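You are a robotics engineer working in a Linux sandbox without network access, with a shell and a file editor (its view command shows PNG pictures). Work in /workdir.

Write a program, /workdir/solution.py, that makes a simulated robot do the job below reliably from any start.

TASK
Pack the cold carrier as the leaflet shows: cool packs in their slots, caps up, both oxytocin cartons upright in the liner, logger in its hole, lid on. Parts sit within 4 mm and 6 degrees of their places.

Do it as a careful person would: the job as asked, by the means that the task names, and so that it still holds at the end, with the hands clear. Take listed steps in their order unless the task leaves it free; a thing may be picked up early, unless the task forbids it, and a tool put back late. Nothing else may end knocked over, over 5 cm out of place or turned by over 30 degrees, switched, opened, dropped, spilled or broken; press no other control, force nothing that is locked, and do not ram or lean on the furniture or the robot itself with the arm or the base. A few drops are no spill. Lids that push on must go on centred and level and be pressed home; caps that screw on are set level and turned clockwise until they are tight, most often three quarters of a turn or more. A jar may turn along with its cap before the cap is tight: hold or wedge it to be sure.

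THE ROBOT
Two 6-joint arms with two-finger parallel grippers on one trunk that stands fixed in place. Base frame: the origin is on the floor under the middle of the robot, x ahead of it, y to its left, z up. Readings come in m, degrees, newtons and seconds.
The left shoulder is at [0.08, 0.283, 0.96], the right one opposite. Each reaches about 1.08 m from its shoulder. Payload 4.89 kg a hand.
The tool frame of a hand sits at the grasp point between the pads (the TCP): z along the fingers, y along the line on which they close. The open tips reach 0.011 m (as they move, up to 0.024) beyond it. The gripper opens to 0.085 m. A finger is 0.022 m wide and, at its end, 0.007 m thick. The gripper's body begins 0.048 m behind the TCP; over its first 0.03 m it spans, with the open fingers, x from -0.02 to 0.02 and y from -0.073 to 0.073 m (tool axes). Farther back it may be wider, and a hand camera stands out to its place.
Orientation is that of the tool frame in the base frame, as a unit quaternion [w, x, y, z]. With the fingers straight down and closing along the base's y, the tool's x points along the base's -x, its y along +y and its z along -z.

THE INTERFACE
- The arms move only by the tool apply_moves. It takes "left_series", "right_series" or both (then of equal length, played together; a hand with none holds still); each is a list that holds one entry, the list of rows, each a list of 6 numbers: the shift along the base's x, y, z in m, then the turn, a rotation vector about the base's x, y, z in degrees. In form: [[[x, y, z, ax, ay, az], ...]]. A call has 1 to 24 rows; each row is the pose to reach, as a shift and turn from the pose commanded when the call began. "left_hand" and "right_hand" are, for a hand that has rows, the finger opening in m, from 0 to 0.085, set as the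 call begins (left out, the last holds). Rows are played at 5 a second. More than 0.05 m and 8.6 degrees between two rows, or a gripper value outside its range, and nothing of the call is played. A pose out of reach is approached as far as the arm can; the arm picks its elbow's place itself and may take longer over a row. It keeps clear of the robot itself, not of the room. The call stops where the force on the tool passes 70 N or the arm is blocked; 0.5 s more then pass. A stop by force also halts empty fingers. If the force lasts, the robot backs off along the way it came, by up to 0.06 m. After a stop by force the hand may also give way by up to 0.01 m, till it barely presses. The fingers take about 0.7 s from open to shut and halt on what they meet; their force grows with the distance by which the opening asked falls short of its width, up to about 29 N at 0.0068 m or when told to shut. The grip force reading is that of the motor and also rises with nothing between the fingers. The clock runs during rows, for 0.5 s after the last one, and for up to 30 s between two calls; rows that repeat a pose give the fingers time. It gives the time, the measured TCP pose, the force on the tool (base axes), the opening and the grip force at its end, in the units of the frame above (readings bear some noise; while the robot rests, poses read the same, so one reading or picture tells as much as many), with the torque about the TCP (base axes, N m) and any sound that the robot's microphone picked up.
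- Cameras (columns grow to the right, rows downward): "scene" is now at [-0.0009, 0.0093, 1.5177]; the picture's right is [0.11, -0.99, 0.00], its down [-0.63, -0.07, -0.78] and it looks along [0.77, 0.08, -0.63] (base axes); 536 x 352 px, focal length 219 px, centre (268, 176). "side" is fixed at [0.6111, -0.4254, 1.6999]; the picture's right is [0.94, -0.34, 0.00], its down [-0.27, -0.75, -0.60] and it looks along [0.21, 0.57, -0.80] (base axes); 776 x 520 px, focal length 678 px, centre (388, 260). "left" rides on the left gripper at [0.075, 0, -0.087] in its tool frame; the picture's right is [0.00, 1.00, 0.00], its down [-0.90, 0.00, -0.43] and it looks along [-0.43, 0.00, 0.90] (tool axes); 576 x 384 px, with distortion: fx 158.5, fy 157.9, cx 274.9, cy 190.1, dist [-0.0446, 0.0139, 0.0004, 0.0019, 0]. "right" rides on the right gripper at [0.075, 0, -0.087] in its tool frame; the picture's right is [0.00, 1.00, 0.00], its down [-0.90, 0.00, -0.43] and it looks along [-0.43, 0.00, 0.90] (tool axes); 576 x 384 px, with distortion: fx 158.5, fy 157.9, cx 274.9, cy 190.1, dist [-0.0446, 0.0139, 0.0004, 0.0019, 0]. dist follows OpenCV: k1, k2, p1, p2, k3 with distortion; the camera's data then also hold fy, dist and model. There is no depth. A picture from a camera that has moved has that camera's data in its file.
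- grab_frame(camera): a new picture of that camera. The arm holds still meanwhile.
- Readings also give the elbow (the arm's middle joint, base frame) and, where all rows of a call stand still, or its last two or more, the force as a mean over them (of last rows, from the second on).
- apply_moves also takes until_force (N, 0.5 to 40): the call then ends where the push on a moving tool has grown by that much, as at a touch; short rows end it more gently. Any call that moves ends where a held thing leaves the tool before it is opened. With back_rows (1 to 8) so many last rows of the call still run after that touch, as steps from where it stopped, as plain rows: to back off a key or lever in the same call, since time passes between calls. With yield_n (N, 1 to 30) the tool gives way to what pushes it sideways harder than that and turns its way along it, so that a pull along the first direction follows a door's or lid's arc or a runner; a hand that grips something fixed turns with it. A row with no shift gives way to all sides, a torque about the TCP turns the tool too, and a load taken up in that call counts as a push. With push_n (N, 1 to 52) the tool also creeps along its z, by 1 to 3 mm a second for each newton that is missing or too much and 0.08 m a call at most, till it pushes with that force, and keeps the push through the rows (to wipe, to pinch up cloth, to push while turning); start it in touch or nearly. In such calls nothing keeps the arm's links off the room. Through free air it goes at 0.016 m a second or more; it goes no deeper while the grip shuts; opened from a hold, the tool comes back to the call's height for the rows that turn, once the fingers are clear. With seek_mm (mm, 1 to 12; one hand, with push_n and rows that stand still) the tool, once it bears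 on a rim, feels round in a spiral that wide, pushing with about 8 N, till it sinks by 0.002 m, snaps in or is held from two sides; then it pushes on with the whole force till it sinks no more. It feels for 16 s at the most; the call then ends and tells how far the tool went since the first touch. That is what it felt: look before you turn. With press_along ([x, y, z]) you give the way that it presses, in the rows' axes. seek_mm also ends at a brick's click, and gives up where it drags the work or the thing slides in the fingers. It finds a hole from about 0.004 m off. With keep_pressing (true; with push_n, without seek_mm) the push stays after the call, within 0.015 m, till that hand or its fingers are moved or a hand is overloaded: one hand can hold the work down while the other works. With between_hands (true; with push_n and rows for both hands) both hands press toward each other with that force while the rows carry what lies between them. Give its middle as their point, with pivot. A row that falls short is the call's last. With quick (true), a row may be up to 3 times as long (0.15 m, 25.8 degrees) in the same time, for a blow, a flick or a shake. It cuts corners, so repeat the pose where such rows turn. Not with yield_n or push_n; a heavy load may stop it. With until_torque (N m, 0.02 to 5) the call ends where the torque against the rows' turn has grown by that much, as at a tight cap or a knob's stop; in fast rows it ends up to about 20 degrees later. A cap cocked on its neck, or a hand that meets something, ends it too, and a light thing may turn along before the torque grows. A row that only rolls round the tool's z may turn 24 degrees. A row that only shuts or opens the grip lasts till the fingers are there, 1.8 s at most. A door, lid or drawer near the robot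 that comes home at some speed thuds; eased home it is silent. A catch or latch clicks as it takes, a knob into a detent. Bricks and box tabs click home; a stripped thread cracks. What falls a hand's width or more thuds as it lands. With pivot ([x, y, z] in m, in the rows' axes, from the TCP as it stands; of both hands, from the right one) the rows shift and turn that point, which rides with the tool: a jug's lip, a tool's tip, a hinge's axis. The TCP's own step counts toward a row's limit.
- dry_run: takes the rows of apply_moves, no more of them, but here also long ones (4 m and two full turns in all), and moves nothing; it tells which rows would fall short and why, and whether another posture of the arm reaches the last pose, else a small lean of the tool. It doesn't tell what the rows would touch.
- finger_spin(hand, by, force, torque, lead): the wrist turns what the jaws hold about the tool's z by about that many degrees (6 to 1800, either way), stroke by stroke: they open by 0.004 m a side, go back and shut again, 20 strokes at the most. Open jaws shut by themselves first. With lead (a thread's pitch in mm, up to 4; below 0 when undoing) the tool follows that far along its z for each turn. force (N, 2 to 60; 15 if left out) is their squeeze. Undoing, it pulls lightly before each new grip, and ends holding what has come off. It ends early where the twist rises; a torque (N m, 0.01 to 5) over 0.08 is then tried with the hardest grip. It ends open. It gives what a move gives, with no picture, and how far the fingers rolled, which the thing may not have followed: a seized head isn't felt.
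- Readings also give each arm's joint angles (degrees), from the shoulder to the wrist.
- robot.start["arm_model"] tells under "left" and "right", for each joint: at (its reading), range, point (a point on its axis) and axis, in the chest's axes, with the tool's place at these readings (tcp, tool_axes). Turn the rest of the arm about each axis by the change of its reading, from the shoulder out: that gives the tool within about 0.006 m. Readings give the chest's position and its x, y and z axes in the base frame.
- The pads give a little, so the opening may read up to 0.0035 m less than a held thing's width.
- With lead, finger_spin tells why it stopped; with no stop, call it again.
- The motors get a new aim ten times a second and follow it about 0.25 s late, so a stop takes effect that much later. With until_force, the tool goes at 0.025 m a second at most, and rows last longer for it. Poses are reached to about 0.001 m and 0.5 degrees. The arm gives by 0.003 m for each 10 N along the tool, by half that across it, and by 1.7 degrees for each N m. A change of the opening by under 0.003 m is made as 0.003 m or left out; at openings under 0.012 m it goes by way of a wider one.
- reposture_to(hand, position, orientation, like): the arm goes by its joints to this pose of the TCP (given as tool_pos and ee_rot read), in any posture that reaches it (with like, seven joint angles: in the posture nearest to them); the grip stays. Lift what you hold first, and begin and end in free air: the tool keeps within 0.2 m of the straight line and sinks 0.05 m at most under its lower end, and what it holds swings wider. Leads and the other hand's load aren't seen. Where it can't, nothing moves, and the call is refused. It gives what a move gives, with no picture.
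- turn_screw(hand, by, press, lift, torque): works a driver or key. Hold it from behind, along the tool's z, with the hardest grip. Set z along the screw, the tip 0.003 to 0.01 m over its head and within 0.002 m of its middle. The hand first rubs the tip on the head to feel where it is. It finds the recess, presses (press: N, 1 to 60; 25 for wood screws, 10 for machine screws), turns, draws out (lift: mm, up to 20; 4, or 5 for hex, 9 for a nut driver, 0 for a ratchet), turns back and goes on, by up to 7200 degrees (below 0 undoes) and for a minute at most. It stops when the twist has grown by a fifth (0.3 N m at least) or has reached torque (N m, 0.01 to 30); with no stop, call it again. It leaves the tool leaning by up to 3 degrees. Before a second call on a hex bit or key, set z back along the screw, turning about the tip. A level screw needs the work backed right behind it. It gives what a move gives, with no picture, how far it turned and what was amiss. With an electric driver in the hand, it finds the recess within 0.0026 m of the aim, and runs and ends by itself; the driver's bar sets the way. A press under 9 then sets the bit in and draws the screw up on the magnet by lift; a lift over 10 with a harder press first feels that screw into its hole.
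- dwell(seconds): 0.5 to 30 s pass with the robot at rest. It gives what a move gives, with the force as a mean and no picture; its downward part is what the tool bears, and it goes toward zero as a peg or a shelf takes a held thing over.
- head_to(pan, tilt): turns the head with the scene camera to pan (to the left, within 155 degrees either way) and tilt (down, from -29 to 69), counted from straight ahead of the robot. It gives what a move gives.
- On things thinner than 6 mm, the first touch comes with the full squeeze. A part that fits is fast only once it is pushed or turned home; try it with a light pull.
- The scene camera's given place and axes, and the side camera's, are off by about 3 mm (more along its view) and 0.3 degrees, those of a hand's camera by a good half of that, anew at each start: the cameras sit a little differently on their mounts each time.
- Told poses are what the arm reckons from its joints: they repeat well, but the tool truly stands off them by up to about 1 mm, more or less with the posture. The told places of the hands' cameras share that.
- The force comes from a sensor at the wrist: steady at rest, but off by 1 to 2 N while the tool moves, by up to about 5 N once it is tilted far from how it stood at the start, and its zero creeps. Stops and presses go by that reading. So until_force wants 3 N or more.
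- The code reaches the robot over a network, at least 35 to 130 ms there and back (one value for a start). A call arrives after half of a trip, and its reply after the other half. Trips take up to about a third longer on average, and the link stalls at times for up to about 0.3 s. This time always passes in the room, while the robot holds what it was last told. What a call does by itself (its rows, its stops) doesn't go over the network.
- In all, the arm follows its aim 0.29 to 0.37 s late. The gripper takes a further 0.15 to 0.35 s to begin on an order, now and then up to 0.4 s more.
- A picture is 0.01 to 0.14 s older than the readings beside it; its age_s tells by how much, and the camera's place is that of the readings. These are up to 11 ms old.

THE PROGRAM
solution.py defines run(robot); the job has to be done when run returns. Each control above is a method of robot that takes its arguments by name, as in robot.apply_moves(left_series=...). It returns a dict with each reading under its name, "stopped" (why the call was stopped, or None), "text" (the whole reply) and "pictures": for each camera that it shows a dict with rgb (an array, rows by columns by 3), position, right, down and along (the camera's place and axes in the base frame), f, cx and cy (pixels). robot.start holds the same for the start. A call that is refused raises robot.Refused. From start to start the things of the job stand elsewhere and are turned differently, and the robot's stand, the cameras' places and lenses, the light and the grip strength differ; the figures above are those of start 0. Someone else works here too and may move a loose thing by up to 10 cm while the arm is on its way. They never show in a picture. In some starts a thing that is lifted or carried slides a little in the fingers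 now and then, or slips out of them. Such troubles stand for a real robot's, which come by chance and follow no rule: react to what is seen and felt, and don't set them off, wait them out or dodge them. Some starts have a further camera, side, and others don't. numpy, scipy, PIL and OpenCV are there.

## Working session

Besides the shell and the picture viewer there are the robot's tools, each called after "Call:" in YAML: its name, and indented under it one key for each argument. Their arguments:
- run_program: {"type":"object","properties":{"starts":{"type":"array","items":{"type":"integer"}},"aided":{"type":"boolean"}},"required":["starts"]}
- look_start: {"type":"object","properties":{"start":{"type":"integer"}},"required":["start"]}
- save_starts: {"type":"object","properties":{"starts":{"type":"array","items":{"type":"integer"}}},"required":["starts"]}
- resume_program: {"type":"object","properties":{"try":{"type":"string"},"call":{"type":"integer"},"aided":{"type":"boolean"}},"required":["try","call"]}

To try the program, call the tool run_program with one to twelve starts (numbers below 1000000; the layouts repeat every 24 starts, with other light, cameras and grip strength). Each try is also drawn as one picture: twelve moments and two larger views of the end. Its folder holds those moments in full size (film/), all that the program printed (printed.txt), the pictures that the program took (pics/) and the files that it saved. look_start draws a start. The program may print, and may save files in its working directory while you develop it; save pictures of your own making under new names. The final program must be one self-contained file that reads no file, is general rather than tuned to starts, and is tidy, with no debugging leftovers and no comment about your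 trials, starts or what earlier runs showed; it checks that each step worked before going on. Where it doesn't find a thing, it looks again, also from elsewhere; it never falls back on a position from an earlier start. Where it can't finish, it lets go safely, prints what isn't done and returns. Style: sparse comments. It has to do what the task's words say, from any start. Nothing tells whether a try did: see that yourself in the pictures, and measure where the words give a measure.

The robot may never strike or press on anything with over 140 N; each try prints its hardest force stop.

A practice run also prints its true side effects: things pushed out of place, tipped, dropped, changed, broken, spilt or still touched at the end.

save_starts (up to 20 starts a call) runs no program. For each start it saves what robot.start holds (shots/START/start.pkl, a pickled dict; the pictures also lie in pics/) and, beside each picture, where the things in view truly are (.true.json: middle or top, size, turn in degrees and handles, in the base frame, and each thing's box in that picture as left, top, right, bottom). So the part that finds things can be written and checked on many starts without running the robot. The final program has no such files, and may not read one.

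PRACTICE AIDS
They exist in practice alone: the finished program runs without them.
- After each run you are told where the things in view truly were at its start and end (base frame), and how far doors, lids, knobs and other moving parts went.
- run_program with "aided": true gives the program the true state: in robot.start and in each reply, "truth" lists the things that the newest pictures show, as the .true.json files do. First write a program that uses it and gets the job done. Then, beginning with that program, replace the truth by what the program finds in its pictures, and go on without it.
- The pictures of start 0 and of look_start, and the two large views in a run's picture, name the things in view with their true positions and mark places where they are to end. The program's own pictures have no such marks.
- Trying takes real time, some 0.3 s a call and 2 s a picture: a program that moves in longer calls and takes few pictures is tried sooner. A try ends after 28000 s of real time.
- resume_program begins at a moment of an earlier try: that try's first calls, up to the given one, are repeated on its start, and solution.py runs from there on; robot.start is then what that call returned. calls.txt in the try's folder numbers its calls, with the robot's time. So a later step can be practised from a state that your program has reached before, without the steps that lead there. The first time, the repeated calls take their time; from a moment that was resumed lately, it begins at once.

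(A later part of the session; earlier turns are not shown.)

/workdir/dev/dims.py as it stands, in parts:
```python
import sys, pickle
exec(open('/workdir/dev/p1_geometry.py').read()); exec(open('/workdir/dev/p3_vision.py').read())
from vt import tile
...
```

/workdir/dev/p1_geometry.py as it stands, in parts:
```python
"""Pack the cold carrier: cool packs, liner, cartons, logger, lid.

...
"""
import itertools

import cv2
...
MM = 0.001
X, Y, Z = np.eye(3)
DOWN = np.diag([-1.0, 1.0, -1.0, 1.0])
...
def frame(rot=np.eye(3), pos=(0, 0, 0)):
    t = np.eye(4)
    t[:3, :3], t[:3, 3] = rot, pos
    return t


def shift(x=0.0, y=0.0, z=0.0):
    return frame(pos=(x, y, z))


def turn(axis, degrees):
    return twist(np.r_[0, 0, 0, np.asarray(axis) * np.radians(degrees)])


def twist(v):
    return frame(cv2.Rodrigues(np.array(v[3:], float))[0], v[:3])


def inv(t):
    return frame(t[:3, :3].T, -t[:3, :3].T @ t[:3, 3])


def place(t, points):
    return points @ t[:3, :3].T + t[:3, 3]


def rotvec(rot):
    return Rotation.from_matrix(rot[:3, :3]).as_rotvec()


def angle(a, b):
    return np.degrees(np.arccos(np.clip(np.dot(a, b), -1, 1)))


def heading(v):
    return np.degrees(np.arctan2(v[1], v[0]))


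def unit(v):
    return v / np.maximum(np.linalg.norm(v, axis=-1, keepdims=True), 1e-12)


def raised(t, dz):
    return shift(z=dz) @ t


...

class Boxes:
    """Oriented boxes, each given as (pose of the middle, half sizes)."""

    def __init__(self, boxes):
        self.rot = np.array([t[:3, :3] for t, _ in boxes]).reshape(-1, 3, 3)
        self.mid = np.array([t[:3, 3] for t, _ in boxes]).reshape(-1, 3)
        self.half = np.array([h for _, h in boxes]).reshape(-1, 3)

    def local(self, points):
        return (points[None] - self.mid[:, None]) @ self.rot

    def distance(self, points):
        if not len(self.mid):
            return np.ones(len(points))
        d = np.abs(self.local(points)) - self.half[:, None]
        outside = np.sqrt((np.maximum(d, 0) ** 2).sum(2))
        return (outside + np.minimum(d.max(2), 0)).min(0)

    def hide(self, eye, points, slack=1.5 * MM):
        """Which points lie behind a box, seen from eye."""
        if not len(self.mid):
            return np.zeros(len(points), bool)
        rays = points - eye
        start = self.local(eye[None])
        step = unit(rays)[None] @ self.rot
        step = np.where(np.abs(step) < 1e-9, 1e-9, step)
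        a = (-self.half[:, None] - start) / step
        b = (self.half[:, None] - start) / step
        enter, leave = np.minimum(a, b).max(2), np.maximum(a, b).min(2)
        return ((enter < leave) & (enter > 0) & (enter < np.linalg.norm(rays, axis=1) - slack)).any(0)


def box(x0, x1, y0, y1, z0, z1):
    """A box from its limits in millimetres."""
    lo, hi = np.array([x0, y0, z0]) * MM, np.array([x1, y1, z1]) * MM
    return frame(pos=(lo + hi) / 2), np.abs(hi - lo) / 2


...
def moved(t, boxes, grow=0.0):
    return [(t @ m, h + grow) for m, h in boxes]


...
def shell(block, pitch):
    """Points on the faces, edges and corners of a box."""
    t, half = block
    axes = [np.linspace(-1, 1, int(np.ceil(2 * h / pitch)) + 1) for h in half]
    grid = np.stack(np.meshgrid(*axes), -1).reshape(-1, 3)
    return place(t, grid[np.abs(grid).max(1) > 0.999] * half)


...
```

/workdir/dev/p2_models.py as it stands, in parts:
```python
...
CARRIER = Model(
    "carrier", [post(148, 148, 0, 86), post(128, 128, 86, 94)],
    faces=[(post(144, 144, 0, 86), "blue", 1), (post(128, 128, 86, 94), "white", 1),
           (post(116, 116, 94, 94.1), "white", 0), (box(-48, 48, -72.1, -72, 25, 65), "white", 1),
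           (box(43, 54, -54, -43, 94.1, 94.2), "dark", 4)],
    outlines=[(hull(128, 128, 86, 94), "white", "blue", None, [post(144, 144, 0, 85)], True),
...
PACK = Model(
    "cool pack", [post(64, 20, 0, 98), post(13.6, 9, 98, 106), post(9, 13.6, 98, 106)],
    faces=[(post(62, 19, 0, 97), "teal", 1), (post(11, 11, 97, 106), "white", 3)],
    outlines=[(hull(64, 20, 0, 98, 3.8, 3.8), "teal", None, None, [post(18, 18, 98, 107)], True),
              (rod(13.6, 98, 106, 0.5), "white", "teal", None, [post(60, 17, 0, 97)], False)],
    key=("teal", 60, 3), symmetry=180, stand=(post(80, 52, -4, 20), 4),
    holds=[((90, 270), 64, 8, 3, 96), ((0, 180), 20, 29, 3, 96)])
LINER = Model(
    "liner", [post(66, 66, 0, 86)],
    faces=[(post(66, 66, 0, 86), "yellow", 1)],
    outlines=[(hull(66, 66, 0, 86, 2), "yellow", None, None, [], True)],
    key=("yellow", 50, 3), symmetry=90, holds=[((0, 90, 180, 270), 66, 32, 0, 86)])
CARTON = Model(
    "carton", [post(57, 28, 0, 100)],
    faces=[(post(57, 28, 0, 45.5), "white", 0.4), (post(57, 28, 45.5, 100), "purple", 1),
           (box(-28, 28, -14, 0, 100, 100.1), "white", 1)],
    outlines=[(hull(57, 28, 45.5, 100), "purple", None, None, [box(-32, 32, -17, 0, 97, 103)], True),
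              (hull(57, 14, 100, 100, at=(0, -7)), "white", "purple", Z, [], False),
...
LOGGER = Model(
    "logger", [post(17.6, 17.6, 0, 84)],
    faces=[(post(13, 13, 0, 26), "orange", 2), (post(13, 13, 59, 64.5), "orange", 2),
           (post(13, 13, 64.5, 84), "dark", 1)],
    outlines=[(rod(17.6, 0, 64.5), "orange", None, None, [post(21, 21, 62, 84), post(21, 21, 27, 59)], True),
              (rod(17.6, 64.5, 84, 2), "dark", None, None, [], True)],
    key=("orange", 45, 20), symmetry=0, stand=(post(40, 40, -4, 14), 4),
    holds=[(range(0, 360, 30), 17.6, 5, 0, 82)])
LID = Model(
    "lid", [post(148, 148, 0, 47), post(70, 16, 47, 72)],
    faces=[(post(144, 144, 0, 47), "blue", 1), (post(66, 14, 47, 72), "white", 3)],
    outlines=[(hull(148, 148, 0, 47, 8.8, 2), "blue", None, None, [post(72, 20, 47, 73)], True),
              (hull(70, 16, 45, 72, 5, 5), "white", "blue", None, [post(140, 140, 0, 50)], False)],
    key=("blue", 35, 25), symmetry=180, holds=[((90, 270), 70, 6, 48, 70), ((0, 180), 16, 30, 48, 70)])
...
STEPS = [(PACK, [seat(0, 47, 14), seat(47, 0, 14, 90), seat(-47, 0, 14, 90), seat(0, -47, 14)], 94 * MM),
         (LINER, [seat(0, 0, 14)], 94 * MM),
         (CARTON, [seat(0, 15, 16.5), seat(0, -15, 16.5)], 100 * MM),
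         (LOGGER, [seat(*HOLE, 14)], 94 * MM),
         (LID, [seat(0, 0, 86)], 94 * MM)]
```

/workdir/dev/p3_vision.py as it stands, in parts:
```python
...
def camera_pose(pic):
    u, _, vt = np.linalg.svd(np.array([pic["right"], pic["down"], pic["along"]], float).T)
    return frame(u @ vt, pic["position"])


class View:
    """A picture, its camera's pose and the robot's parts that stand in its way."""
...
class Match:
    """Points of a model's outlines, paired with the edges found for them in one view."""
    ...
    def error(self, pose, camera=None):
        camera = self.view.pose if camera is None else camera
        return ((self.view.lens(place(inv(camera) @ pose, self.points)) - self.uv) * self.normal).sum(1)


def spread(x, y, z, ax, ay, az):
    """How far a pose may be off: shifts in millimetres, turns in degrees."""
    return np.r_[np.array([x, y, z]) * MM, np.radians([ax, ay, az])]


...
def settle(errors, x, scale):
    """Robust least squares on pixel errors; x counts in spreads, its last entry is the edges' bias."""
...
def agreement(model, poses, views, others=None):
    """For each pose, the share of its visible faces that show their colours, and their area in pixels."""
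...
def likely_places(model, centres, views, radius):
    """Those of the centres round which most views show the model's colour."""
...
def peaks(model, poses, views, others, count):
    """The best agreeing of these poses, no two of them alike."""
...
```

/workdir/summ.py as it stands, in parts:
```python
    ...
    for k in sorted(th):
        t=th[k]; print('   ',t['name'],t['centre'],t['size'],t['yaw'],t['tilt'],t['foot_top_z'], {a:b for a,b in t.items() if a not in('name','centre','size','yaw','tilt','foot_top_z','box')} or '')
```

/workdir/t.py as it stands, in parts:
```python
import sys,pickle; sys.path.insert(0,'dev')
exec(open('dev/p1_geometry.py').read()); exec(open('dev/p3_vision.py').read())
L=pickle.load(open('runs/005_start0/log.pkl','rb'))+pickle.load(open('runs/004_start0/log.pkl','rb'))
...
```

```bash
cd /workdir && python - <<'E'
g=open('/workdir/dev/p1_geometry.py').read()
old=g[g.index("    def hide(self, eye"):g.index("def box(x0")]
new='''    def crossing(self, starts, steps, grow=0.0):
        """Where each line enters and leaves each box."""
        start, step, half = self.local(starts), steps[None] @ self.rot, self.half[:, None] + grow
        step = np.where(np.abs(step) < 1e-9, 1e-9, step)
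        a, b = (-half - start) / step, (half - start) / step
        return np.minimum(a, b).max(2), np.maximum(a, b).min(2)

    def hide(self, eye, points):
        """Which points lie behind a box, seen from eye."""
        rays = points - eye
        enter, leave = self.crossing(eye[None], unit(rays))
        return ((enter < leave) & (enter > 0) & (enter < np.linalg.norm(rays, axis=1) - 1.5 * MM)).any(0)

    def rise(self, points, margin):
        """How far the points have to go up to clear every box by the margin."""
        enter, leave = self.crossing(points, Z[None], margin)
        return leave[enter < leave].max(initial=0.0)


'''
g=g.replace(old,new)
g=g.replace('''        if not len(self.mid):
            return np.ones(len(points))
''','').replace("return (outside + np.minimum(d.max(2), 0)).min(0)","return (outside + np.minimum(d.max(2), 0)).min(0, initial=1.0)")
g=g.replace("import itertools\n","import functools\nimport itertools\nfrom collections import namedtuple\n")
g=g.replace('''class Boxes:''','''def gap(a, b):
    """Distance and angle between two poses."""
    return np.linalg.norm(a[:3, 3] - b[:3, 3]), np.degrees(np.linalg.norm(rotvec(inv(a) @ b)))


def close(a, b, millimetres, degrees):
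    distance, turned = gap(a, b)
    return distance < millimetres * MM and turned < degrees


def between(a, b, axis=Z, laps=0, bow=np.zeros(3), step=0.04):
    """Poses from a to b: axis swings the short way while the pose spins about it."""
    change = b @ inv(a)
    end = change[:3, :3] @ axis
    swing = unit(np.cross(axis, end)) * np.radians(angle(axis, end))
    spin = rotvec(twist(np.r_[0, 0, 0, -swing]) @ change) @ axis + 2 * np.pi * laps
    way = b[:3, 3] - a[:3, 3]
    rows = max((np.linalg.norm(way) + np.pi * np.linalg.norm(bow)) / step,
               np.degrees(np.linalg.norm(swing) + abs(spin)) / 8, 1)
    return [frame((twist(np.r_[0, 0, 0, s * swing]) @ twist(np.r_[0, 0, 0, s * spin * axis]) @ a)[:3, :3],
                  a[:3, 3] + s * way + np.sin(np.pi * s) * bow)
            for s in np.linspace(0, 1, int(np.ceil(rows)) + 1)[1:]]


class Boxes:''')
open('/workdir/dev/p1_geometry.py','w').write(g)
E
cat > dev/p4_hand.py <<'E'
# ---------------------------------------------------------------- the hands

class Trouble(Exception):
    """A step didn't work out."""


CAMERA = np.array([75, 0, -87]) * MM
HAND_BODY = [box(-38, 38, -38, 38, -150, -66), box(-56, -30, -18, 18, -122, -84), box(30, 97, -17, 17, -118, -83)]
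OPENEST, SQUEEZE, SLACK = 85 * MM, 9 * MM, 7 * MM


def tip_reach(width):
    return np.interp(width / MM, [28, 57, 64, 85], [24, 20, 18, 11]) * MM


def jaws(width):
    """Boxes round the palm and the fingers, in the tool frame."""
    w, tip = width / 2 / MM, tip_reach(width) / MM
    finger = [(11, w, w + 7, tip - 6, tip), (11, w, w + 13, tip - 38, tip - 6),
              (20, w, w + 22, tip - 60, tip - 38), (20, w + 10, max(w + 33, 64), -100, tip - 44)]
    return [box(-20, 20, -38, 38, -70, -48)] + [
        box(-x, x, side * y0, side * y1, z0, z1) for side in (-1, 1) for x, y0, y1, z0, z1 in finger]


@functools.cache
def hand_shell(*widths):
    """Points on the hand at these openings (mm), in the tool frame."""
    blocks = HAND_BODY + [b for w in widths for b in jaws(w * MM)]
    return np.vstack([shell(b, 7.5 * MM if b[0][2, 3] > -15 * MM else 22 * MM) for b in blocks])


def hand_points(*widths):
    return hand_shell(*(round(w / MM) for w in widths))


class Hand:
    """One arm: its reach, its motion and its camera."""

    def __init__(self, robot, name):
        self.robot, self.name, self.reading = robot, name, robot.start
        self.mount, self.held, self.grip, self.held_width = np.eye(4), None, None, 0.0
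        camera = camera_pose(robot.start["pictures"][name])
        self.lever = (camera[:3, 3] - self.pose[:3, 3]) @ camera[:3, :3]
        arm = robot.start["arm_model"][name]
        point, axis = np.array(arm["point"]), np.array(arm["axis"])
        across = axis[1]
        self.base = point[0] + robot.start["chest position"]
        self.offset = (point[5] - point[0]) @ across
        self.length = sum(np.linalg.norm(np.cross(point[j] - point[i], across)) for i, j in ((1, 3), (3, 4)))
        self.link = np.linalg.norm(np.cross(point[5] - point[6], axis[6]))
        self.stem = abs((point[5] - arm["tcp"]) @ axis[6])
        self.roll_limit = min(np.abs(arm["range"][6])) - 7

    @property
    def pose(self):
        w, *v = self.reading[self.name + "_ee_rot"]
        return frame(Rotation.from_quat([*v, w]).as_matrix(), self.reading[self.name + "_tool_pos"])

    @property
    def width(self):
        return self.reading[self.name + "_grip_width"]

    @property
    def gripping(self):
        return abs(self.width - self.held_width) < 4 * MM and self.reading[self.name + "_grasp_force"] > 8

    def points(self, *widths):
        """Points on the hand and on what it holds, in the tool frame."""
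        own = hand_points(self.width, *widths)
        return np.vstack([own, place(self.grip, self.held.model.shell)]) if self.held else own

    def posture(self, tool):
        """How far the arm is stretched, its last joint's angle, and where its wrist joints are."""
        x, z = tool[:3, 0], tool[:3, 2]
        outer = tool[:3, 3] - self.stem * z - self.base
        bearing = np.arctan2(outer[1], outer[0]) - np.arcsin(self.offset / max(np.hypot(*outer[:2]), 0.2))
        across = np.array([-np.sin(bearing), np.cos(bearing), 0])
        link = unit(np.array([-z[2] * across[1], z[2] * across[0], z[0] * across[1] - z[1] * across[0]]))
        inner = outer - self.link * link
        wrist = inner - self.offset * across
        roll = np.degrees(np.arctan2(-link @ tool[:3, 1], -link @ x))
        return np.linalg.norm(wrist) / self.length, roll, np.array([outer, inner, wrist]) + self.base

    def strain(self, tool, obstacles=None):
        """The cost of standing in this pose; infinite if the arm can't."""
        stretch, roll, wrist = self.posture(tool)
        if stretch > 0.987 or abs(roll) > self.roll_limit or obstacles and obstacles.distance(wrist).min() < 0.075:
            return np.inf
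        lean = angle(tool[:3, 2], -Z)
        return lean / 50 + max(lean - 30, 0) / 10 + max(stretch - 0.955, 0) * 40 + abs(roll) / 400

    def play(self, poses, width=None, **options):
        """Move through the poses and come to rest; False if the way was cut short."""
        start, poses = self.pose, poses + poses[-1:] * 2
        if width is not None:
            options[self.name + "_hand"] = float(np.clip(width, 0, OPENEST))
        while poses:
            count = len(poses) if len(poses) <= 22 else 19
            rows = [[*(p[:3, 3] - start[:3, 3]).tolist(), *np.degrees(rotvec(p @ inv(start))).tolist()]
                    for p in poses[:count]]
            self.reading = self.robot.apply_moves(**{self.name + "_series": [rows]}, **options)
            if self.reading["stopped"]:
                self.reading = self.robot.dwell(seconds=0.5)
                return False
            start, poses = poses[count - 1], poses[count:]
        return True

    def line(self, goal, step=0.02, **options):
        return self.play(between(self.pose, goal, step=step), **options)

    def open_to(self, width):
        self.play([self.pose] * 2, width)

    def hover(self, tool, ceiling, points=None):
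        """The pose over this one at which hand and load are above the ceiling."""
        points = self.points() if points is None else points
        return raised(tool, max(ceiling - place(tool, points)[:, 2].min(), 0))

    def route(self, goal, ceiling, width=None):
        """A way above the ceiling that keeps the arm within its reach and its last joint's range."""
        start, points = self.pose, self.points(width or self.width)
        back = unit((self.base - (start[:3, 3] + goal[:3, 3]) / 2) * [1, 1, 0])
        axes = [(start @ self.grip)[:3, 2]] * bool(self.held) + [start[:3, 2]]
        floor = min([ceiling] + [place(t, points)[:, 2].min() for t in (start, goal)]) - 5 * MM
        most = max(0.99, self.posture(start)[0] + 0.003, self.posture(goal)[0] + 0.003)
        bows = [up * Z + pull * back for pull in (0, 0.06, 0.15) for up in (0, 0.03, 0.08)]
        for axis, bow, laps in itertools.product(axes, bows, (0, 1, -1)):
            path = between(start, goal, axis, laps, bow, 0.03 if self.held else 0.045)
            stretch, roll = np.array([self.posture(t)[:2] for t in [start] + path]).T
            if (stretch.max() < most and np.abs(np.diff(roll)).max() < 90
                    and all(place(t, points)[:, 2].min() > floor for t in path)):
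                return path
        raise Trouble(f"the {self.name} hand finds no way")

    def lift(self, ceiling):
        goal = self.hover(self.pose, ceiling)
        if not close(goal, self.pose, 4, 1) and not self.line(goal):
            raise Trouble(f"the {self.name} hand was stopped on its way up")

    def travel(self, goal, ceiling, width=None):
        self.lift(ceiling)
        goal = self.hover(goal, ceiling, self.points(width or self.width))
        if width is None and close(goal, self.pose, 3, 1.5):
            return
        if not self.play(self.route(goal, ceiling, width), width) or not close(self.pose, goal, 8, 4):
            raise Trouble(f"the {self.name} hand didn't get where it should")

    def vantage(self, target, distance, spin=0, lean=0, bearing=None):
        """A pose from which the camera sees the target, leaning outward as far as the reach needs."""
        outward = heading(target - self.base)
        aside = 0 if bearing is None else bearing - outward
        for more in range(0, 50, 5):
            tool = turn(Z, outward) @ turn(Y, -more) @ turn(Z, aside) @ turn(Y, -lean) @ turn(Z, spin) @ DOWN
            tool[:3, 3] = target - tool[:3, :3] @ (distance * unit(Z - 0.2 * X) + CAMERA)
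            if self.strain(tool) < np.inf and self.posture(tool)[0] < 0.97:
                return tool

    def look(self):
        view = View(self.robot.grab_frame(camera=self.name)["pictures"][self.name])
        view.told[:3, 3] = self.pose[:3, 3] + view.told[:3, :3] @ self.lever
        view.pose = view.told @ self.mount
        view.blind = view.cover(moved(self.pose, jaws(self.width) + HAND_BODY[:1]), 2)
        return view

    def calibrate(self, views, guess, height_spread):
        """Find the camera's mount from views of the carrier; returns the carrier's pose, or None."""
        sigma = np.r_[spread(2.5, 2.5, 3, 0.3, 0.3, 0.3), spread(20, 20, height_spread, 0.1, 0.1, 20)]

        def solution(x):
            return twist(x[:6] * sigma[:6]), guess @ twist(x[6:12] * sigma[6:])

        def errors(x):
            mount, pose = solution(x)
            return np.concatenate([m.error(pose, m.view.told @ mount) for m in matches])

        x, pose = np.zeros(13), guess
        for reach in (8, 5, 3, 2, 2):
            matches = [Match(v, CARRIER, pose, Boxes([]), reach) for v in views]
            x = settle(errors, x, reach / 3)
            self.mount, pose = solution(x)
            for view in views:
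                view.pose = view.told @ self.mount
        if all((np.abs(m.error(pose)) < 1).sum() > 0.4 * m.tried for m in matches):
            return pose


E
cat > dev/p5_scene.py <<'E'
# ---------------------------------------------------------------- the scene

UPRIGHT = [np.eye(4)]
TOPPLED = [turn(X, 90), turn(X, -90), turn(Y, 90), turn(Y, -90), turn(X, 180)]
LEANING = [turn(axis, a) for axis in (X, Y) for a in (-60, -30, 30, 60, 120, -120)]


class Thing:
    def __init__(self, model, pose):
        self.model, self.pose = model, pose
        self.seat, self.stand, self.lost = None, None, False

    @property
    def middle(self):
        return place(self.pose, self.model.middle)

    @property
    def upright(self):
        return angle(self.pose[:3, 2], Z) < 10

    @property
    def solids(self):
        return [] if self.lost else moved(self.pose, self.model.solids)


class Scene:
    """What is known of the things on the bench. Packed things ride with the carrier."""

    def __init__(self, bench):
        self.bench, self.things, self.walls, self.ground = bench, [], [], None

    @property
    def carrier(self):
        return self.things[0]

    def all(self, model):
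        return [t for t in self.things if t.model is model]

    def put(self, thing, pose):
        thing.pose, thing.lost = pose, False
        if thing.model.stand and thing.upright and abs(pose[2, 3] - self.bench - 4 * MM) < 2.5 * MM:
            thing.stand = moved(pose, [thing.model.stand])[0]
        for packed in self.things:
            if packed.seat is not None:
                packed.pose = self.carrier.pose @ packed.seat

    def blocks(self, *without):
        return [b for t in self.things if t not in without for b in t.solids] + [
            t.stand for t in self.things if t.stand]

    def cover(self, *without):
        return Boxes(moved(np.eye(4), self.blocks(*without), 0.7 * MM))

    def obstacles(self, *without):
        return Boxes(self.blocks(*without) + self.walls)

    def ceiling(self, *without):
        tops = [place(t.pose, t.model.shell)[:, 2].max() for t in self.things if t not in without and not t.lost]
        return max(tops + [self.bench + 0.11]) + 15 * MM

    def bound(self):
        """Take the bench as level under all things, and what lies behind the last of them as a wall."""
        points = np.vstack([place(t.pose, t.model.shell) for t in self.things])
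        self.ground = cv2.convexHull(points[:, :2].astype(np.float32))
        near, far = points[:, 0].min() - 0.1, points[:, 0].max() + 0.04
        self.walls = [(shift(near + 0.5, 0, self.bench - 0.2), np.array([0.5, 1, 0.2])),
                      (shift(far, 0, self.bench) @ turn(Y, 12) @ shift(0.1), np.array([0.1, 1, 0.32]))]

    def freedom(self, model, pose):
        """How a thing in this pose can be off: flat on the bench, or any way."""
        low = place(pose, model.shell)[:, 2].min() - self.bench
        flat = np.abs(pose[2, :3]).max() > np.cos(np.radians(1)) and low < 6 * MM
        return (STANDING if flat else FREE), frame(pos=place(pose, model.middle))

    def search(self, model, views, middle, span, postures=UPRIGHT, lifts=(0,), without=(), count=6):
        """Fits of the model within span of middle, the best first."""
        pitch = np.clip(model.size.min() / 5, 5 * MM, 12 * MM)
        line = np.arange(-span, span + pitch / 2, pitch)
        grid = np.stack(np.meshgrid(line, line, [0]), -1).reshape(-1, 3) + [middle[0], middle[1], self.bench]
        others = self.cover(*without)
        solid = Boxes([b for t in self.things if t not in without and (t is not self.carrier or len(lifts) == 1)
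                       for b in t.solids])
        guesses = []
        for posture in postures:
            about = posture @ shift(z=-model.key_height)
            height = -place(about, model.shell)[:, 2].min() + 4 * MM * bool(model.stand and posture[2, 2] == 1)
            centres = np.vstack([grid + (height + lift) * Z for lift in lifts])
            centres = likely_places(model, centres[solid.distance(centres) > 2 * MM], views, model.key_radius)
            yaws = np.arange(0, max(model.symmetry, 1) if posture[2, 2] == 1 else 360, 15)
            poses = np.array([turn(Z, yaw) @ about for yaw in yaws])[None].repeat(len(centres), 0)
            poses[:, :, :3, 3] += centres[:, None]
            guesses += peaks(model, poses.reshape(-1, 4, 4), views, others, count)
        fits = [Fit(model, g, views, others, *self.freedom(model, g), reaches=(6, 4, 3, 2))
                for g in peaks(model, guesses, views, others, 2 * count)]
        fits = [f for f in fits if solid.distance(place(f.pose, model.middle)[None])[0] > 0]
        return sorted(fits, key=lambda f: -f.score * f.edges / (f.edges + 20))

    def collect(self, model, count, views):
        """Add things of this kind until there are count of them."""
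        if len(self.all(model)) < count:
            for fit in self.search(model, views, self.carrier.middle, 0.4, count=3 * count + 3):
                free = self.cover().distance(place(fit.pose, model.middle)[None])[0] > 2 * MM
                if fit.good and free and len(self.all(model)) < count:
                    self.things.append(Thing(model, fit.pose))
                    self.put(self.things[-1], fit.pose)
        return len(self.all(model)) == count

    def in_sight(self, thing, view, share):
        distance = np.linalg.norm(thing.middle - view.eye)
        whole = thing.model.areas.sum() / 4 * view.focal.prod() / distance ** 2
        area = agreement(thing.model, [thing.pose], [view], self.cover(thing))[1][0]
        return distance < 0.45 and area > max(share * whole, 40)

    def measure(self, thing, views):
        """Correct the thing's pose from these views; False if they don't show it there."""
        fit = Fit(thing.model, thing.pose, views, self.cover(thing), *self.freedom(thing.model, thing.pose))
        if fit.good:
            self.put(thing, fit.pose)
        return fit.good

    def regain(self, thing, views, anyhow):
        """Seek a thing that isn't where it was: standing, or else lying or caught on others."""
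        tries = [(UPRIGHT, (0,), 0.15)]
        if anyhow:
            tries = [(UPRIGHT + TOPPLED, (0,), 0.35), (UPRIGHT + TOPPLED + LEANING, np.arange(0, 0.125, 0.008), 0.2)]
        riders = [t for t in self.things if t is thing or thing is self.carrier and t.seat is not None]
        fits = []
        for postures, lifts, span in tries:
            fits += [f for f in self.search(thing.model, views, thing.middle, span, postures, lifts, riders) if f.good]
            if fits and fits[0].score > 0.7:
                break
        if fits:
            thing.stand = None if thing.pose[2, 3] < self.bench + 0.01 else thing.stand
            self.put(thing, max(fits, key=lambda f: f.score * f.edges / (f.edges + 20)).pose)
        return bool(fits)

    def spots(self, thing):
        """Free places on the bench for the thing's middle, the roomiest first."""
        left, near, wide, deep = cv2.boundingRect(np.round(self.ground / MM).astype(np.int32))
        grid = np.array([(x * MM, y * MM, self.bench + 0.01) for x in range(left, left + wide, 10)
                         for y in range(near, near + deep, 10)])
        inside = np.array([cv2.pointPolygonTest(self.ground, tuple(p[:2]), True) for p in grid])
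        room = np.minimum(Boxes(self.blocks(thing)).distance(grid), inside + 0.03) * (inside > 0.02)
        chosen = []
        for i in np.argsort(-room):
            if room[i] > 0.02 and all(np.linalg.norm(grid[i] - p) > 0.04 for p in chosen):
                chosen.append(grid[i])
        return chosen[:8]


# ---------------------------------------------------------------- choosing a grip

Grip = namedtuple("Grip", "tool width cost")
Plan = namedtuple("Plan", "cost hand grip opening goal")


@functools.cache
def grips(model):
    """Ways to hold a model: the tool's pose in its frame, the width held and what speaks against it."""
    along, across = np.meshgrid(np.arange(0.5, 37), np.arange(-10.5, 11))
    found = []
    for yaws, width, breadth, low, high in model.holds:
        for side in (0, 90, 180, 270):
            half, top = (breadth, (high - low) / 2) if side % 180 == 0 else ((high - low) / 2, breadth)
            offsets = (0, 0.35, -0.35, 0.6, -0.6, 0.8, -0.8) if half > 10 else (0,)
            for tilt, bite, offset in itertools.product(range(-50, 51, 5), (6, 10, 14, 17, 20), offsets):
                sin, cos = np.sin(np.radians(tilt)), np.cos(np.radians(tilt))
                u, z = offset * half + bite / 2 * sin / cos, top - bite
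                on = (abs(u - along * sin + across * cos) < half) & (abs(z + along * cos + across * sin) < top)
                depth = on.sum() / min(22, 2 * half, 2 * top)
                if depth < 9:
                    continue
                held = shift(u * MM, 0, z * MM) @ turn(Y, -tilt) @ DOWN @ shift(z=-tip_reach(width * MM))
                cost = 0.2 * (20 - min(depth, 20)) + 1.5 * abs(offset) * min(half / 30, 1) + 0.7 * (breadth > width)
                for yaw in yaws:
                    tool = shift(z=(low + high) / 2 * MM) @ turn(Z, yaw) @ turn(Y, side) @ held
                    eye = place(tool, CAMERA)
                    flank = (np.abs(eye[:2]) - model.size[:2] / 2).max() / max(eye[2], 0.05)
                    found.append(Grip(tool, width * MM, cost + 8 * np.clip(0.2 - flank, 0, 0.25)))
    return sorted(found, key=lambda g: g.cost)


def release_height(tool, width, obstacles):
    """How far over this pose the fingers are free to open."""
    return obstacles.rise(place(tool, hand_points(width, min(width + SLACK, OPENEST))), 1.5 * MM)


def plan(scene, hands, thing, goals, most_drop):
    """The best hand, grip and goal for moving the thing; goals are (pose, cost)."""
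    obstacles, itself = scene.obstacles(thing), Boxes(thing.solids)
    ceiling, best = scene.ceiling(thing), Plan(np.inf, *[None] * 4)

    def strain(hand, pose, grip):
        tool = pose @ grip.tool
        if tool[2, 2] > -np.cos(np.radians(58)) or hand.strain(tool) == np.inf:
            return np.inf
        lift = ceiling - place(pose, thing.model.shell)[:, 2].min()
        return max(hand.strain(tool, obstacles), hand.strain(raised(tool, max(lift, 0))))

    picks = [(grip.cost + strain(hand, thing.pose, grip), hand, grip) for grip in grips(thing.model) for hand in hands]
    for cost, hand, grip in sorted(picks, key=lambda p: p[0]):
        if cost >= best.cost:
            break
        tool, choices = thing.pose @ grip.tool, []
        for play in (9, 6, 4):
            opening = min(grip.width + 2 * play * MM, OPENEST)
            room = obstacles.distance(place(tool, hand_points(opening, grip.width))).min() / MM
            if room > 1.5 and itself.distance(place(tool, hand_points(opening))).min() > 3 * MM:
                choices.append((0.6 * max(7 - room, 0) + 0.3 * (9 - play), opening))
            if room > 7:
                break
        if not choices:
            continue
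        tight, opening = min(choices)
        for n, (goal, extra) in enumerate(goals):
            total = cost + tight + extra + strain(hand, goal, grip)
            if total < best.cost:
                drop = release_height(goal @ grip.tool, grip.width, obstacles)
                total += 0.12 * drop / MM + 0.2 * max(drop / MM - 25, 0)
                if total < best.cost and drop <= most_drop:
                    best = Plan(total, hand, grip, opening, n)
    return best if best.hand else None


E
sed -i 's/stand=(post(80, 52, -4, 20), 4)/stand=post(80, 52, -4, 20)/; s/stand=(post(40, 40, -4, 14), 4)/stand=post(40, 40, -4, 14)/' dev/p2_models.py
cat > dev/tplan.py <<'E'
import sys,pickle,glob,json,time
for f in ['p1_geometry','p2_models','p3_vision','p4_hand','p5_scene']: exec(open(f'/workdir/dev/{f}.py').read())
np.set_printoptions(precision=3,suppress=True,linewidth=200)
NAMES={'cold carrier':CARRIER,'cool pack':PACK,'liner cup':LINER,'purple oxytocin carton':CARTON,'temperature logger':LOGGER,'carrier lid':LID}
def truth_scene(n):
    sc=Scene(0.85); T={}
    for f in glob.glob(f'/workdir/shots/{n}/pics/*.true.json'):
        for t in json.load(open(f))['things']:
            if t['name'] in NAMES: T[(t['name'],round(t['centre'][0],2),round(t['centre'][1],2))]=t
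    for t in sorted(T.values(),key=lambda t:t['name']!='cold carrier'):
        p=shift(t['centre'][0],t['centre'][1],t['foot_top_z'][0])@turn(Z,t['yaw'])
        sc.things.append(Thing(NAMES[t['name']],p)); sc.put(sc.things[-1],p)
    sc.bound(); return sc
class R: pass
if __name__=='__main__':
  for n in map(int,sys.argv[1:]):
    r=R(); r.start=pickle.load(open(f'/workdir/shots/{n}/start.pkl','rb')); hands=[Hand(r,h) for h in('left','right')]
    sc=truth_scene(n); print('start',n,len(sc.things),[(round(h.posture(h.pose)[1],1),r.start[h.name+'_joint angles'][6]) for h in hands])
    for model,seats,mouth in STEPS:
        seats=list(seats)
        for th in sorted(sc.all(model),key=lambda t:t.pose[0,3]):
            turns=range(0,360,30) if model is LOGGER else range(0,360,min(model.symmetry,180))
            G=[(i,s@turn(Z,a),3*(model is CARTON and a>0)) for i,s in enumerate(seats) for a in turns]
            t0=time.time(); p=plan(sc,hands,th,[(sc.carrier.pose@s,c) for i,s,c in G],0.045)
            if p is None: print('  ',model.name,'NO PLAN'); i,s=0,seats[0]
            else:
                i,s,c=G[p.goal]; a=th.pose@p.grip.tool; b=sc.carrier.pose@s@p.grip.tool; ob=sc.obstacles(th)
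                print('   %-9s %-5s cost %4.1f w%2.0f open %2.0f tcp %s tilt %3.0f roll %4.0f %4.0f str %.2f room %4.1f drop %2.0f seat %s c%d %.1fs'%(model.name,p.hand.name,p.cost,p.grip.width/MM,p.opening/MM,np.round(p.grip.tool[:3,3]/MM),np.degrees(np.arcsin(-p.grip.tool[2,0])),p.hand.posture(a)[1],p.hand.posture(b)[1],p.hand.posture(a)[0],ob.distance(place(a,hand_points(p.opening,p.grip.width))).min()/MM,release_height(b,p.grip.width,ob)/MM,np.round(s[:2,3]/MM),c,time.time()-t0))
            seats.pop(i); th.seat=s; sc.put(sc.carrier,sc.carrier.pose)
E
python dev/tplan.py 0 1 2
```

```text
start 0 10 [(np.float64(-8.2), -8.2), (np.float64(-13.1), 13.1)]
   cool pack left  cost  0.7 w64 open 82 tcp [ 0.  0. 94.] tilt  -0 roll    4   21 str 0.73 room 27.2 drop  5 seat [ 0. 47.] c0 1.5s
   cool pack left  cost  0.7 w64 open 82 tcp [ 0.  0. 94.] tilt  -0 roll    4   24 str 0.79 room 27.2 drop  5 seat [  0. -47.] c0 0.7s
   cool pack left  cost  0.8 w64 open 82 tcp [ 0.  0. 94.] tilt  -0 roll    3  -65 str 0.85 room 23.5 drop  5 seat [47.  0.] c0 0.7s
   cool pack left  cost  1.2 w64 open 82 tcp [-0. -1. 94.] tilt   5 roll    3  -73 str 0.88 room 49.8 drop  6 seat [-47.   0.] c0 0.6s
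   liner     right cost  6.9 w66 open 84 tcp [ 0. 16. 93.] tilt  15 roll    6  -22 str 0.76 room 26.1 drop 26 seat [0. 0.] c0 39.1s
   carton    right cost  3.2 w57 open 75 tcp [ -0.  -2. 100.] tilt  10 roll   86  -23 str 0.85 room 43.3 drop 21 seat [  0. -15.] c0 6.0s
   carton    right cost  3.3 w57 open 75 tcp [-0. -2. 99.] tilt  15 roll  -12  -22 str 0.84 room 44.3 drop 22 seat [ 0. 15.] c0 4.5s
   logger    left  cost  6.3 w18 open 36 tcp [ 4. -7. 94.] tilt  25 roll   13   63 str 0.89 room 13.5 drop 26 seat [ 49. -49.] c0 17.7s
   lid       right cost  1.4 w70 open 85 tcp [-0. -3. 67.] tilt  30 roll  -16  -22 str 0.90 room 47.5 drop  0 seat [0. 0.] c0 1.1s
start 1 10 [(np.float64(0.4), 0.5), (np.float64(-15.9), 15.8)]
   cool pack left  cost  0.7 w64 open 82 tcp [ 0.  0. 94.] tilt  -0 roll   -9   25 str 0.74 room 27.3 drop  5 seat [  0. -47.] c0 0.8s
   cool pack left  cost  0.9 w64 open 82 tcp [ 0.  0. 94.] tilt  -0 roll   -8  -70 str 0.80 room 27.3 drop  5 seat [-47.   0.] c0 0.7s
   cool pack left  cost  1.1 w64 open 82 tcp [-0. -1. 94.] tilt   5 roll   -8   23 str 0.83 room 30.3 drop  6 seat [ 0. 47.] c0 0.7s
   cool pack left  cost  1.2 w64 open 82 tcp [-0. -1. 94.] tilt   5 roll   -7  -65 str 0.90 room 35.7 drop  6 seat [47.  0.] c0 0.5s
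   liner     left  cost  7.0 w66 open 84 tcp [ 0. 16. 93.] tilt  15 roll   19   24 str 0.86 room 14.4 drop 26 seat [0. 0.] c0 39.2s
   carton    right cost  3.2 w57 open 75 tcp [ -0.  -2. 100.] tilt  10 roll   89  -20 str 0.73 room 53.8 drop 21 seat [  0. -15.] c0 6.1s
   carton    right cost  3.3 w57 open 75 tcp [-0. -2. 99.] tilt  15 roll   -3  -20 str 0.80 room 37.0 drop 22 seat [ 0. 15.] c0 5.3s
   logger    left  cost  6.2 w18 open 36 tcp [-5. -8. 93.] tilt  30 roll   -4   64 str 0.88 room 42.2 drop 26 seat [ 49. -49.] c0 11.8s
   lid       right cost  1.4 w70 open 85 tcp [-0. -3. 67.] tilt  30 roll  -11  -20 str 0.90 room 46.1 drop  0 seat [0. 0.] c0 0.3s
start 2 10 [(np.float64(-11.2), -11.3), (np.float64(45.5), -45.6)]
   cool pack left  cost  0.8 w64 open 82 tcp [ 0.  0. 94.] tilt  -0 roll   10   29 str 0.72 room 27.4 drop  5 seat [ 0. 47.] c0 0.8s
   cool pack left  cost  0.8 w64 open 82 tcp [ 0.  0. 94.] tilt  -0 roll    9   33 str 0.77 room 22.9 drop  5 seat [  0. -47.] c0 0.7s
   cool pack left  cost  0.8 w64 open 82 tcp [ 0.  0. 94.] tilt  -0 roll    8  -56 str 0.83 room 17.3 drop  5 seat [47.  0.] c0 0.6s
   cool pack left  cost  0.8 w64 open 82 tcp [ 0.  0. 94.] tilt  -0 roll    8  -62 str 0.89 room 44.0 drop  5 seat [-47.   0.] c0 0.5s
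   liner     left  cost  6.7 w66 open 84 tcp [ 0. 18. 89.] tilt   5 roll   16   31 str 0.89 room 20.0 drop 28 seat [0. 0.] c0 38.8s
   carton    right cost  3.2 w57 open 75 tcp [ -0.  -2. 100.] tilt  10 roll  100  -13 str 0.85 room 23.4 drop 21 seat [  0. -15.] c0 5.4s
   carton    right cost  3.3 w57 open 75 tcp [-0. -2. 99.] tilt  15 roll  -27  -12 str 0.83 room 48.2 drop 22 seat [ 0. 15.] c0 3.9s
   logger    left  cost  6.3 w18 open 36 tcp [-0. -9. 93.] tilt  30 roll   -9   74 str 0.88 room 15.7 drop 26 seat [ 49. -49.] c0 10.5s
   lid       left  cost  2.5 w70 open 85 tcp [-0. -3. 67.] tilt  30 roll   12   33 str 0.94 room 13.6 drop  0 seat [0. 0.] c0 0.5s
```

```bash
cd /workdir && python - <<'E'
g=open('/workdir/dev/p1_geometry.py').read()
old=g[g.index("class Boxes:"):g.index("def box(x0")]
new='''class Boxes:
    """Oriented boxes, each given as (pose of the middle, half sizes)."""

    def __init__(self, boxes):
        self.rot = np.array([t[:3, :3] for t, _ in boxes]).reshape(-1, 3, 3)
        self.mid = np.array([t[:3, 3] for t, _ in boxes]).reshape(-1, 3)
        self.half = np.array([h for _, h in boxes]).reshape(-1, 3)
        extent = (np.abs(self.rot) @ self.half[..., None])[..., 0]
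        self.low, self.high = self.mid - extent, self.mid + extent

    def local(self, points, which=slice(None)):
        return (points[None] - self.mid[which, None]) @ self.rot[which]

    def distance(self, points, which=slice(None)):
        d = np.abs(self.local(points, which)) - self.half[which, None]
        outside = np.sqrt((np.maximum(d, 0) ** 2).sum(2))
        return (outside + np.minimum(d.max(2), 0)).min(0, initial=1.0)

    def crossing(self, starts, steps, which=slice(None), grow=0.0):
        """Where each line enters and leaves each box."""
        start, step, half = self.local(starts, which), steps[None] @ self.rot[which], self.half[which, None] + grow
        step = np.where(np.abs(step) < 1e-9, 1e-9, step)
        a, b = (-half - start) / step, (half - start) / step
        return np.minimum(a, b).max(2), np.maximum(a, b).min(2)

    def hide(self, eye, points):
        """Which points lie behind a box, seen from eye."""
        rays = points - eye
        enter, leave = self.crossing(eye[None], unit(rays))
        return ((enter < leave) & (enter > 0) & (enter < np.linalg.norm(rays, axis=1) - 1.5 * MM)).any(0)

    def near(self, points, margin):
        """The points and boxes that may come within the margin of each other, or one under the other."""
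        which = np.ones(len(self.mid), bool)
        for _ in range(2):
            if len(points):
                which &= (self.high + margin > points.min(0)).all(1)
                which &= (self.low - margin < points.max(0))[:, :2].all(1)
                points = points[points[:, 2] < self.high[which, 2].max(initial=0) + margin]
        return points, which

    def room(self, points, most=10 * MM):
        return self.distance(*self.near(points, most)).min(initial=most)

    def rise(self, points, margin):
        """How far the points have to go up to clear every box by the margin."""
        points, which = self.near(points, margin)
        enter, leave = self.crossing(points, Z[None], which, margin)
        return leave[enter < leave].max(initial=0.0)


'''
open('/workdir/dev/p1_geometry.py','w').write(g.replace(old,new))
s=open('/workdir/dev/p5_scene.py').read()
s=s.replace("obstacles.distance(place(tool, hand_points(opening, grip.width))).min() / MM","obstacles.room(place(tool, hand_points(opening, grip.width))) / MM")
s=s.replace("itself.distance(place(tool, hand_points(opening))).min() > 3 * MM","itself.room(place(tool, hand_points(opening))) > 3 * MM")
old=s[s.index("def plan(scene"):]
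new='''def plan(scene, hands, thing, goals, most_drop):
    """The best hand, grip and goal for moving the thing; goals are (pose, cost)."""
    obstacles, itself = scene.obstacles(thing), Boxes(thing.solids)
    ceiling, best, known = scene.ceiling(thing), Plan(np.inf, *[None] * 4), {}

    def remembered(function, hand, pose, grip):
        tool = pose @ grip.tool
        key = function, hand, grip.width, (np.round(tool[:3], 4) + 0.0).tobytes()
        if key not in known:
            known[key] = function(hand, pose, tool, grip.width)
        return known[key]

    def strain(hand, pose, tool, _):
        if tool[2, 2] > -np.cos(np.radians(58)) or hand.strain(tool) == np.inf:
            return np.inf
        lift = ceiling - place(pose, thing.model.shell)[:, 2].min()
        return max(hand.strain(tool, obstacles), hand.strain(raised(tool, max(lift, 0))))

    def fall(_, pose, tool, width):
        drop = release_height(tool, width, obstacles) / MM
        return 0.12 * drop + 0.2 * max(drop - 25, 0) if drop <= most_drop / MM else np.inf

    def entry(grip):
        tool, choices = thing.pose @ grip.tool, [(np.inf, None)]
        for play in (9, 6, 4):
            opening = min(grip.width + 2 * play * MM, OPENEST)
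            room = obstacles.room(place(tool, hand_points(opening, grip.width))) / MM
            if room > 1.5 and itself.room(place(tool, hand_points(opening))) > 3 * MM:
                choices.append((0.6 * max(7 - room, 0) + 0.3 * (9 - play), opening))
            if room > 7:
                break
        return min(choices, key=lambda c: c[0])

    for grip, hand in itertools.product(grips(thing.model), hands):
        if grip.cost >= best.cost:
            break
        cost = grip.cost + remembered(strain, hand, thing.pose, grip)
        ends = []
        for n, (goal, extra) in enumerate(goals if cost < best.cost else []):
            total = cost + extra + remembered(strain, hand, goal, grip)
            if total < best.cost:
                ends.append((total + remembered(fall, None, goal, grip), n))
        if ends and min(ends)[0] < best.cost:
            (total, n), (tight, opening) = min(ends), entry(grip)
            if total + tight < best.cost:
                best = Plan(total + tight, hand, grip, opening, n)
    return best if best.hand else None


'''
open('/workdir/dev/p5_scene.py','w').write(s.replace(old,new))
E
python dev/tplan.py 0 3 
```

```text
start 0 10 [(np.float64(-8.2), -8.2), (np.float64(-13.1), 13.1)]
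   cool pack left  cost  0.7 w64 open 82 tcp [ 0.  0. 94.] tilt  -0 roll    4   21 str 0.73 room 27.2 drop  5 seat [ 0. 47.] c0 0.8s
   cool pack left  cost  0.7 w64 open 82 tcp [ 0.  0. 94.] tilt  -0 roll    4   24 str 0.79 room 27.2 drop  5 seat [  0. -47.] c0 0.1s
   cool pack left  cost  0.8 w64 open 82 tcp [ 0.  0. 94.] tilt  -0 roll    3  -65 str 0.85 room 23.5 drop  5 seat [47.  0.] c0 0.1s
   cool pack left  cost  1.2 w64 open 82 tcp [-0. -1. 94.] tilt   5 roll    3  -73 str 0.88 room 49.8 drop  6 seat [-47.   0.] c0 0.1s
   liner     right cost  6.9 w66 open 84 tcp [ 0. 16. 93.] tilt  15 roll    6  -22 str 0.76 room 26.1 drop 26 seat [0. 0.] c0 4.0s
   carton    right cost  3.2 w57 open 75 tcp [ -0.  -2. 100.] tilt  10 roll   86  -23 str 0.85 room 43.3 drop 21 seat [  0. -15.] c0 2.0s
   carton    right cost  3.3 w57 open 75 tcp [-0. -2. 99.] tilt  15 roll  -12  -22 str 0.84 room 44.3 drop 22 seat [ 0. 15.] c0 0.9s
   logger    left  cost  6.3 w18 open 36 tcp [ 4. -7. 94.] tilt  25 roll   13   63 str 0.89 room 13.5 drop 26 seat [ 49. -49.] c0 4.8s
   lid       right cost  1.4 w70 open 85 tcp [-0. -3. 67.] tilt  30 roll  -16  -22 str 0.90 room 47.5 drop  0 seat [0. 0.] c0 0.8s
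start 3 10 [(np.float64(-1.9), -1.9), (np.float64(-9.3), 9.3)]
   cool pack left  cost  0.7 w64 open 82 tcp [ 0.  0. 94.] tilt  -0 roll   13   10 str 0.85 room 26.9 drop  5 seat [  0. -47.] c0 0.1s
   cool pack left  cost  1.2 w64 open 82 tcp [-0. -1. 94.] tilt   5 roll   12  -78 str 0.87 room 30.7 drop  6 seat [47.  0.] c0 0.1s
   cool pack left  cost  1.7 w64 open 82 tcp [-0. -2. 93.] tilt  15 roll   12   10 str 0.88 room 28.3 drop  8 seat [ 0. 47.] c0 0.2s
   cool pack left  cost  2.6 w64 open 82 tcp [-0. -3. 93.] tilt  20 roll   11  103 str 0.91 room 52.2 drop  9 seat [-47.   0.] c0 0.3s
   liner     left  cost  7.0 w66 open 84 tcp [ 0. 16. 93.] tilt  15 roll   34   10 str 0.88 room 13.3 drop 26 seat [0. 0.] c0 3.2s
   carton    right cost  3.2 w57 open 75 tcp [ -0.  -2. 100.] tilt  10 roll   75  -35 str 0.75 room 23.3 drop 21 seat [  0. -15.] c0 1.5s
   carton    right cost  3.3 w57 open 75 tcp [-0. -2. 99.] tilt  15 roll    4  -34 str 0.80 room 58.9 drop 22 seat [ 0. 15.] c0 1.0s
   logger    left  cost  6.2 w18 open 36 tcp [-0. -5. 95.] tilt  15 roll   10   47 str 0.89 room 26.9 drop 27 seat [ 49. -49.] c0 3.1s
   lid       right cost  2.2 w70 open 85 tcp [-0. -4. 70.] tilt  30 roll  -16  -34 str 0.92 room  7.6 drop  0 seat [0. 0.] c0 0.2s
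```

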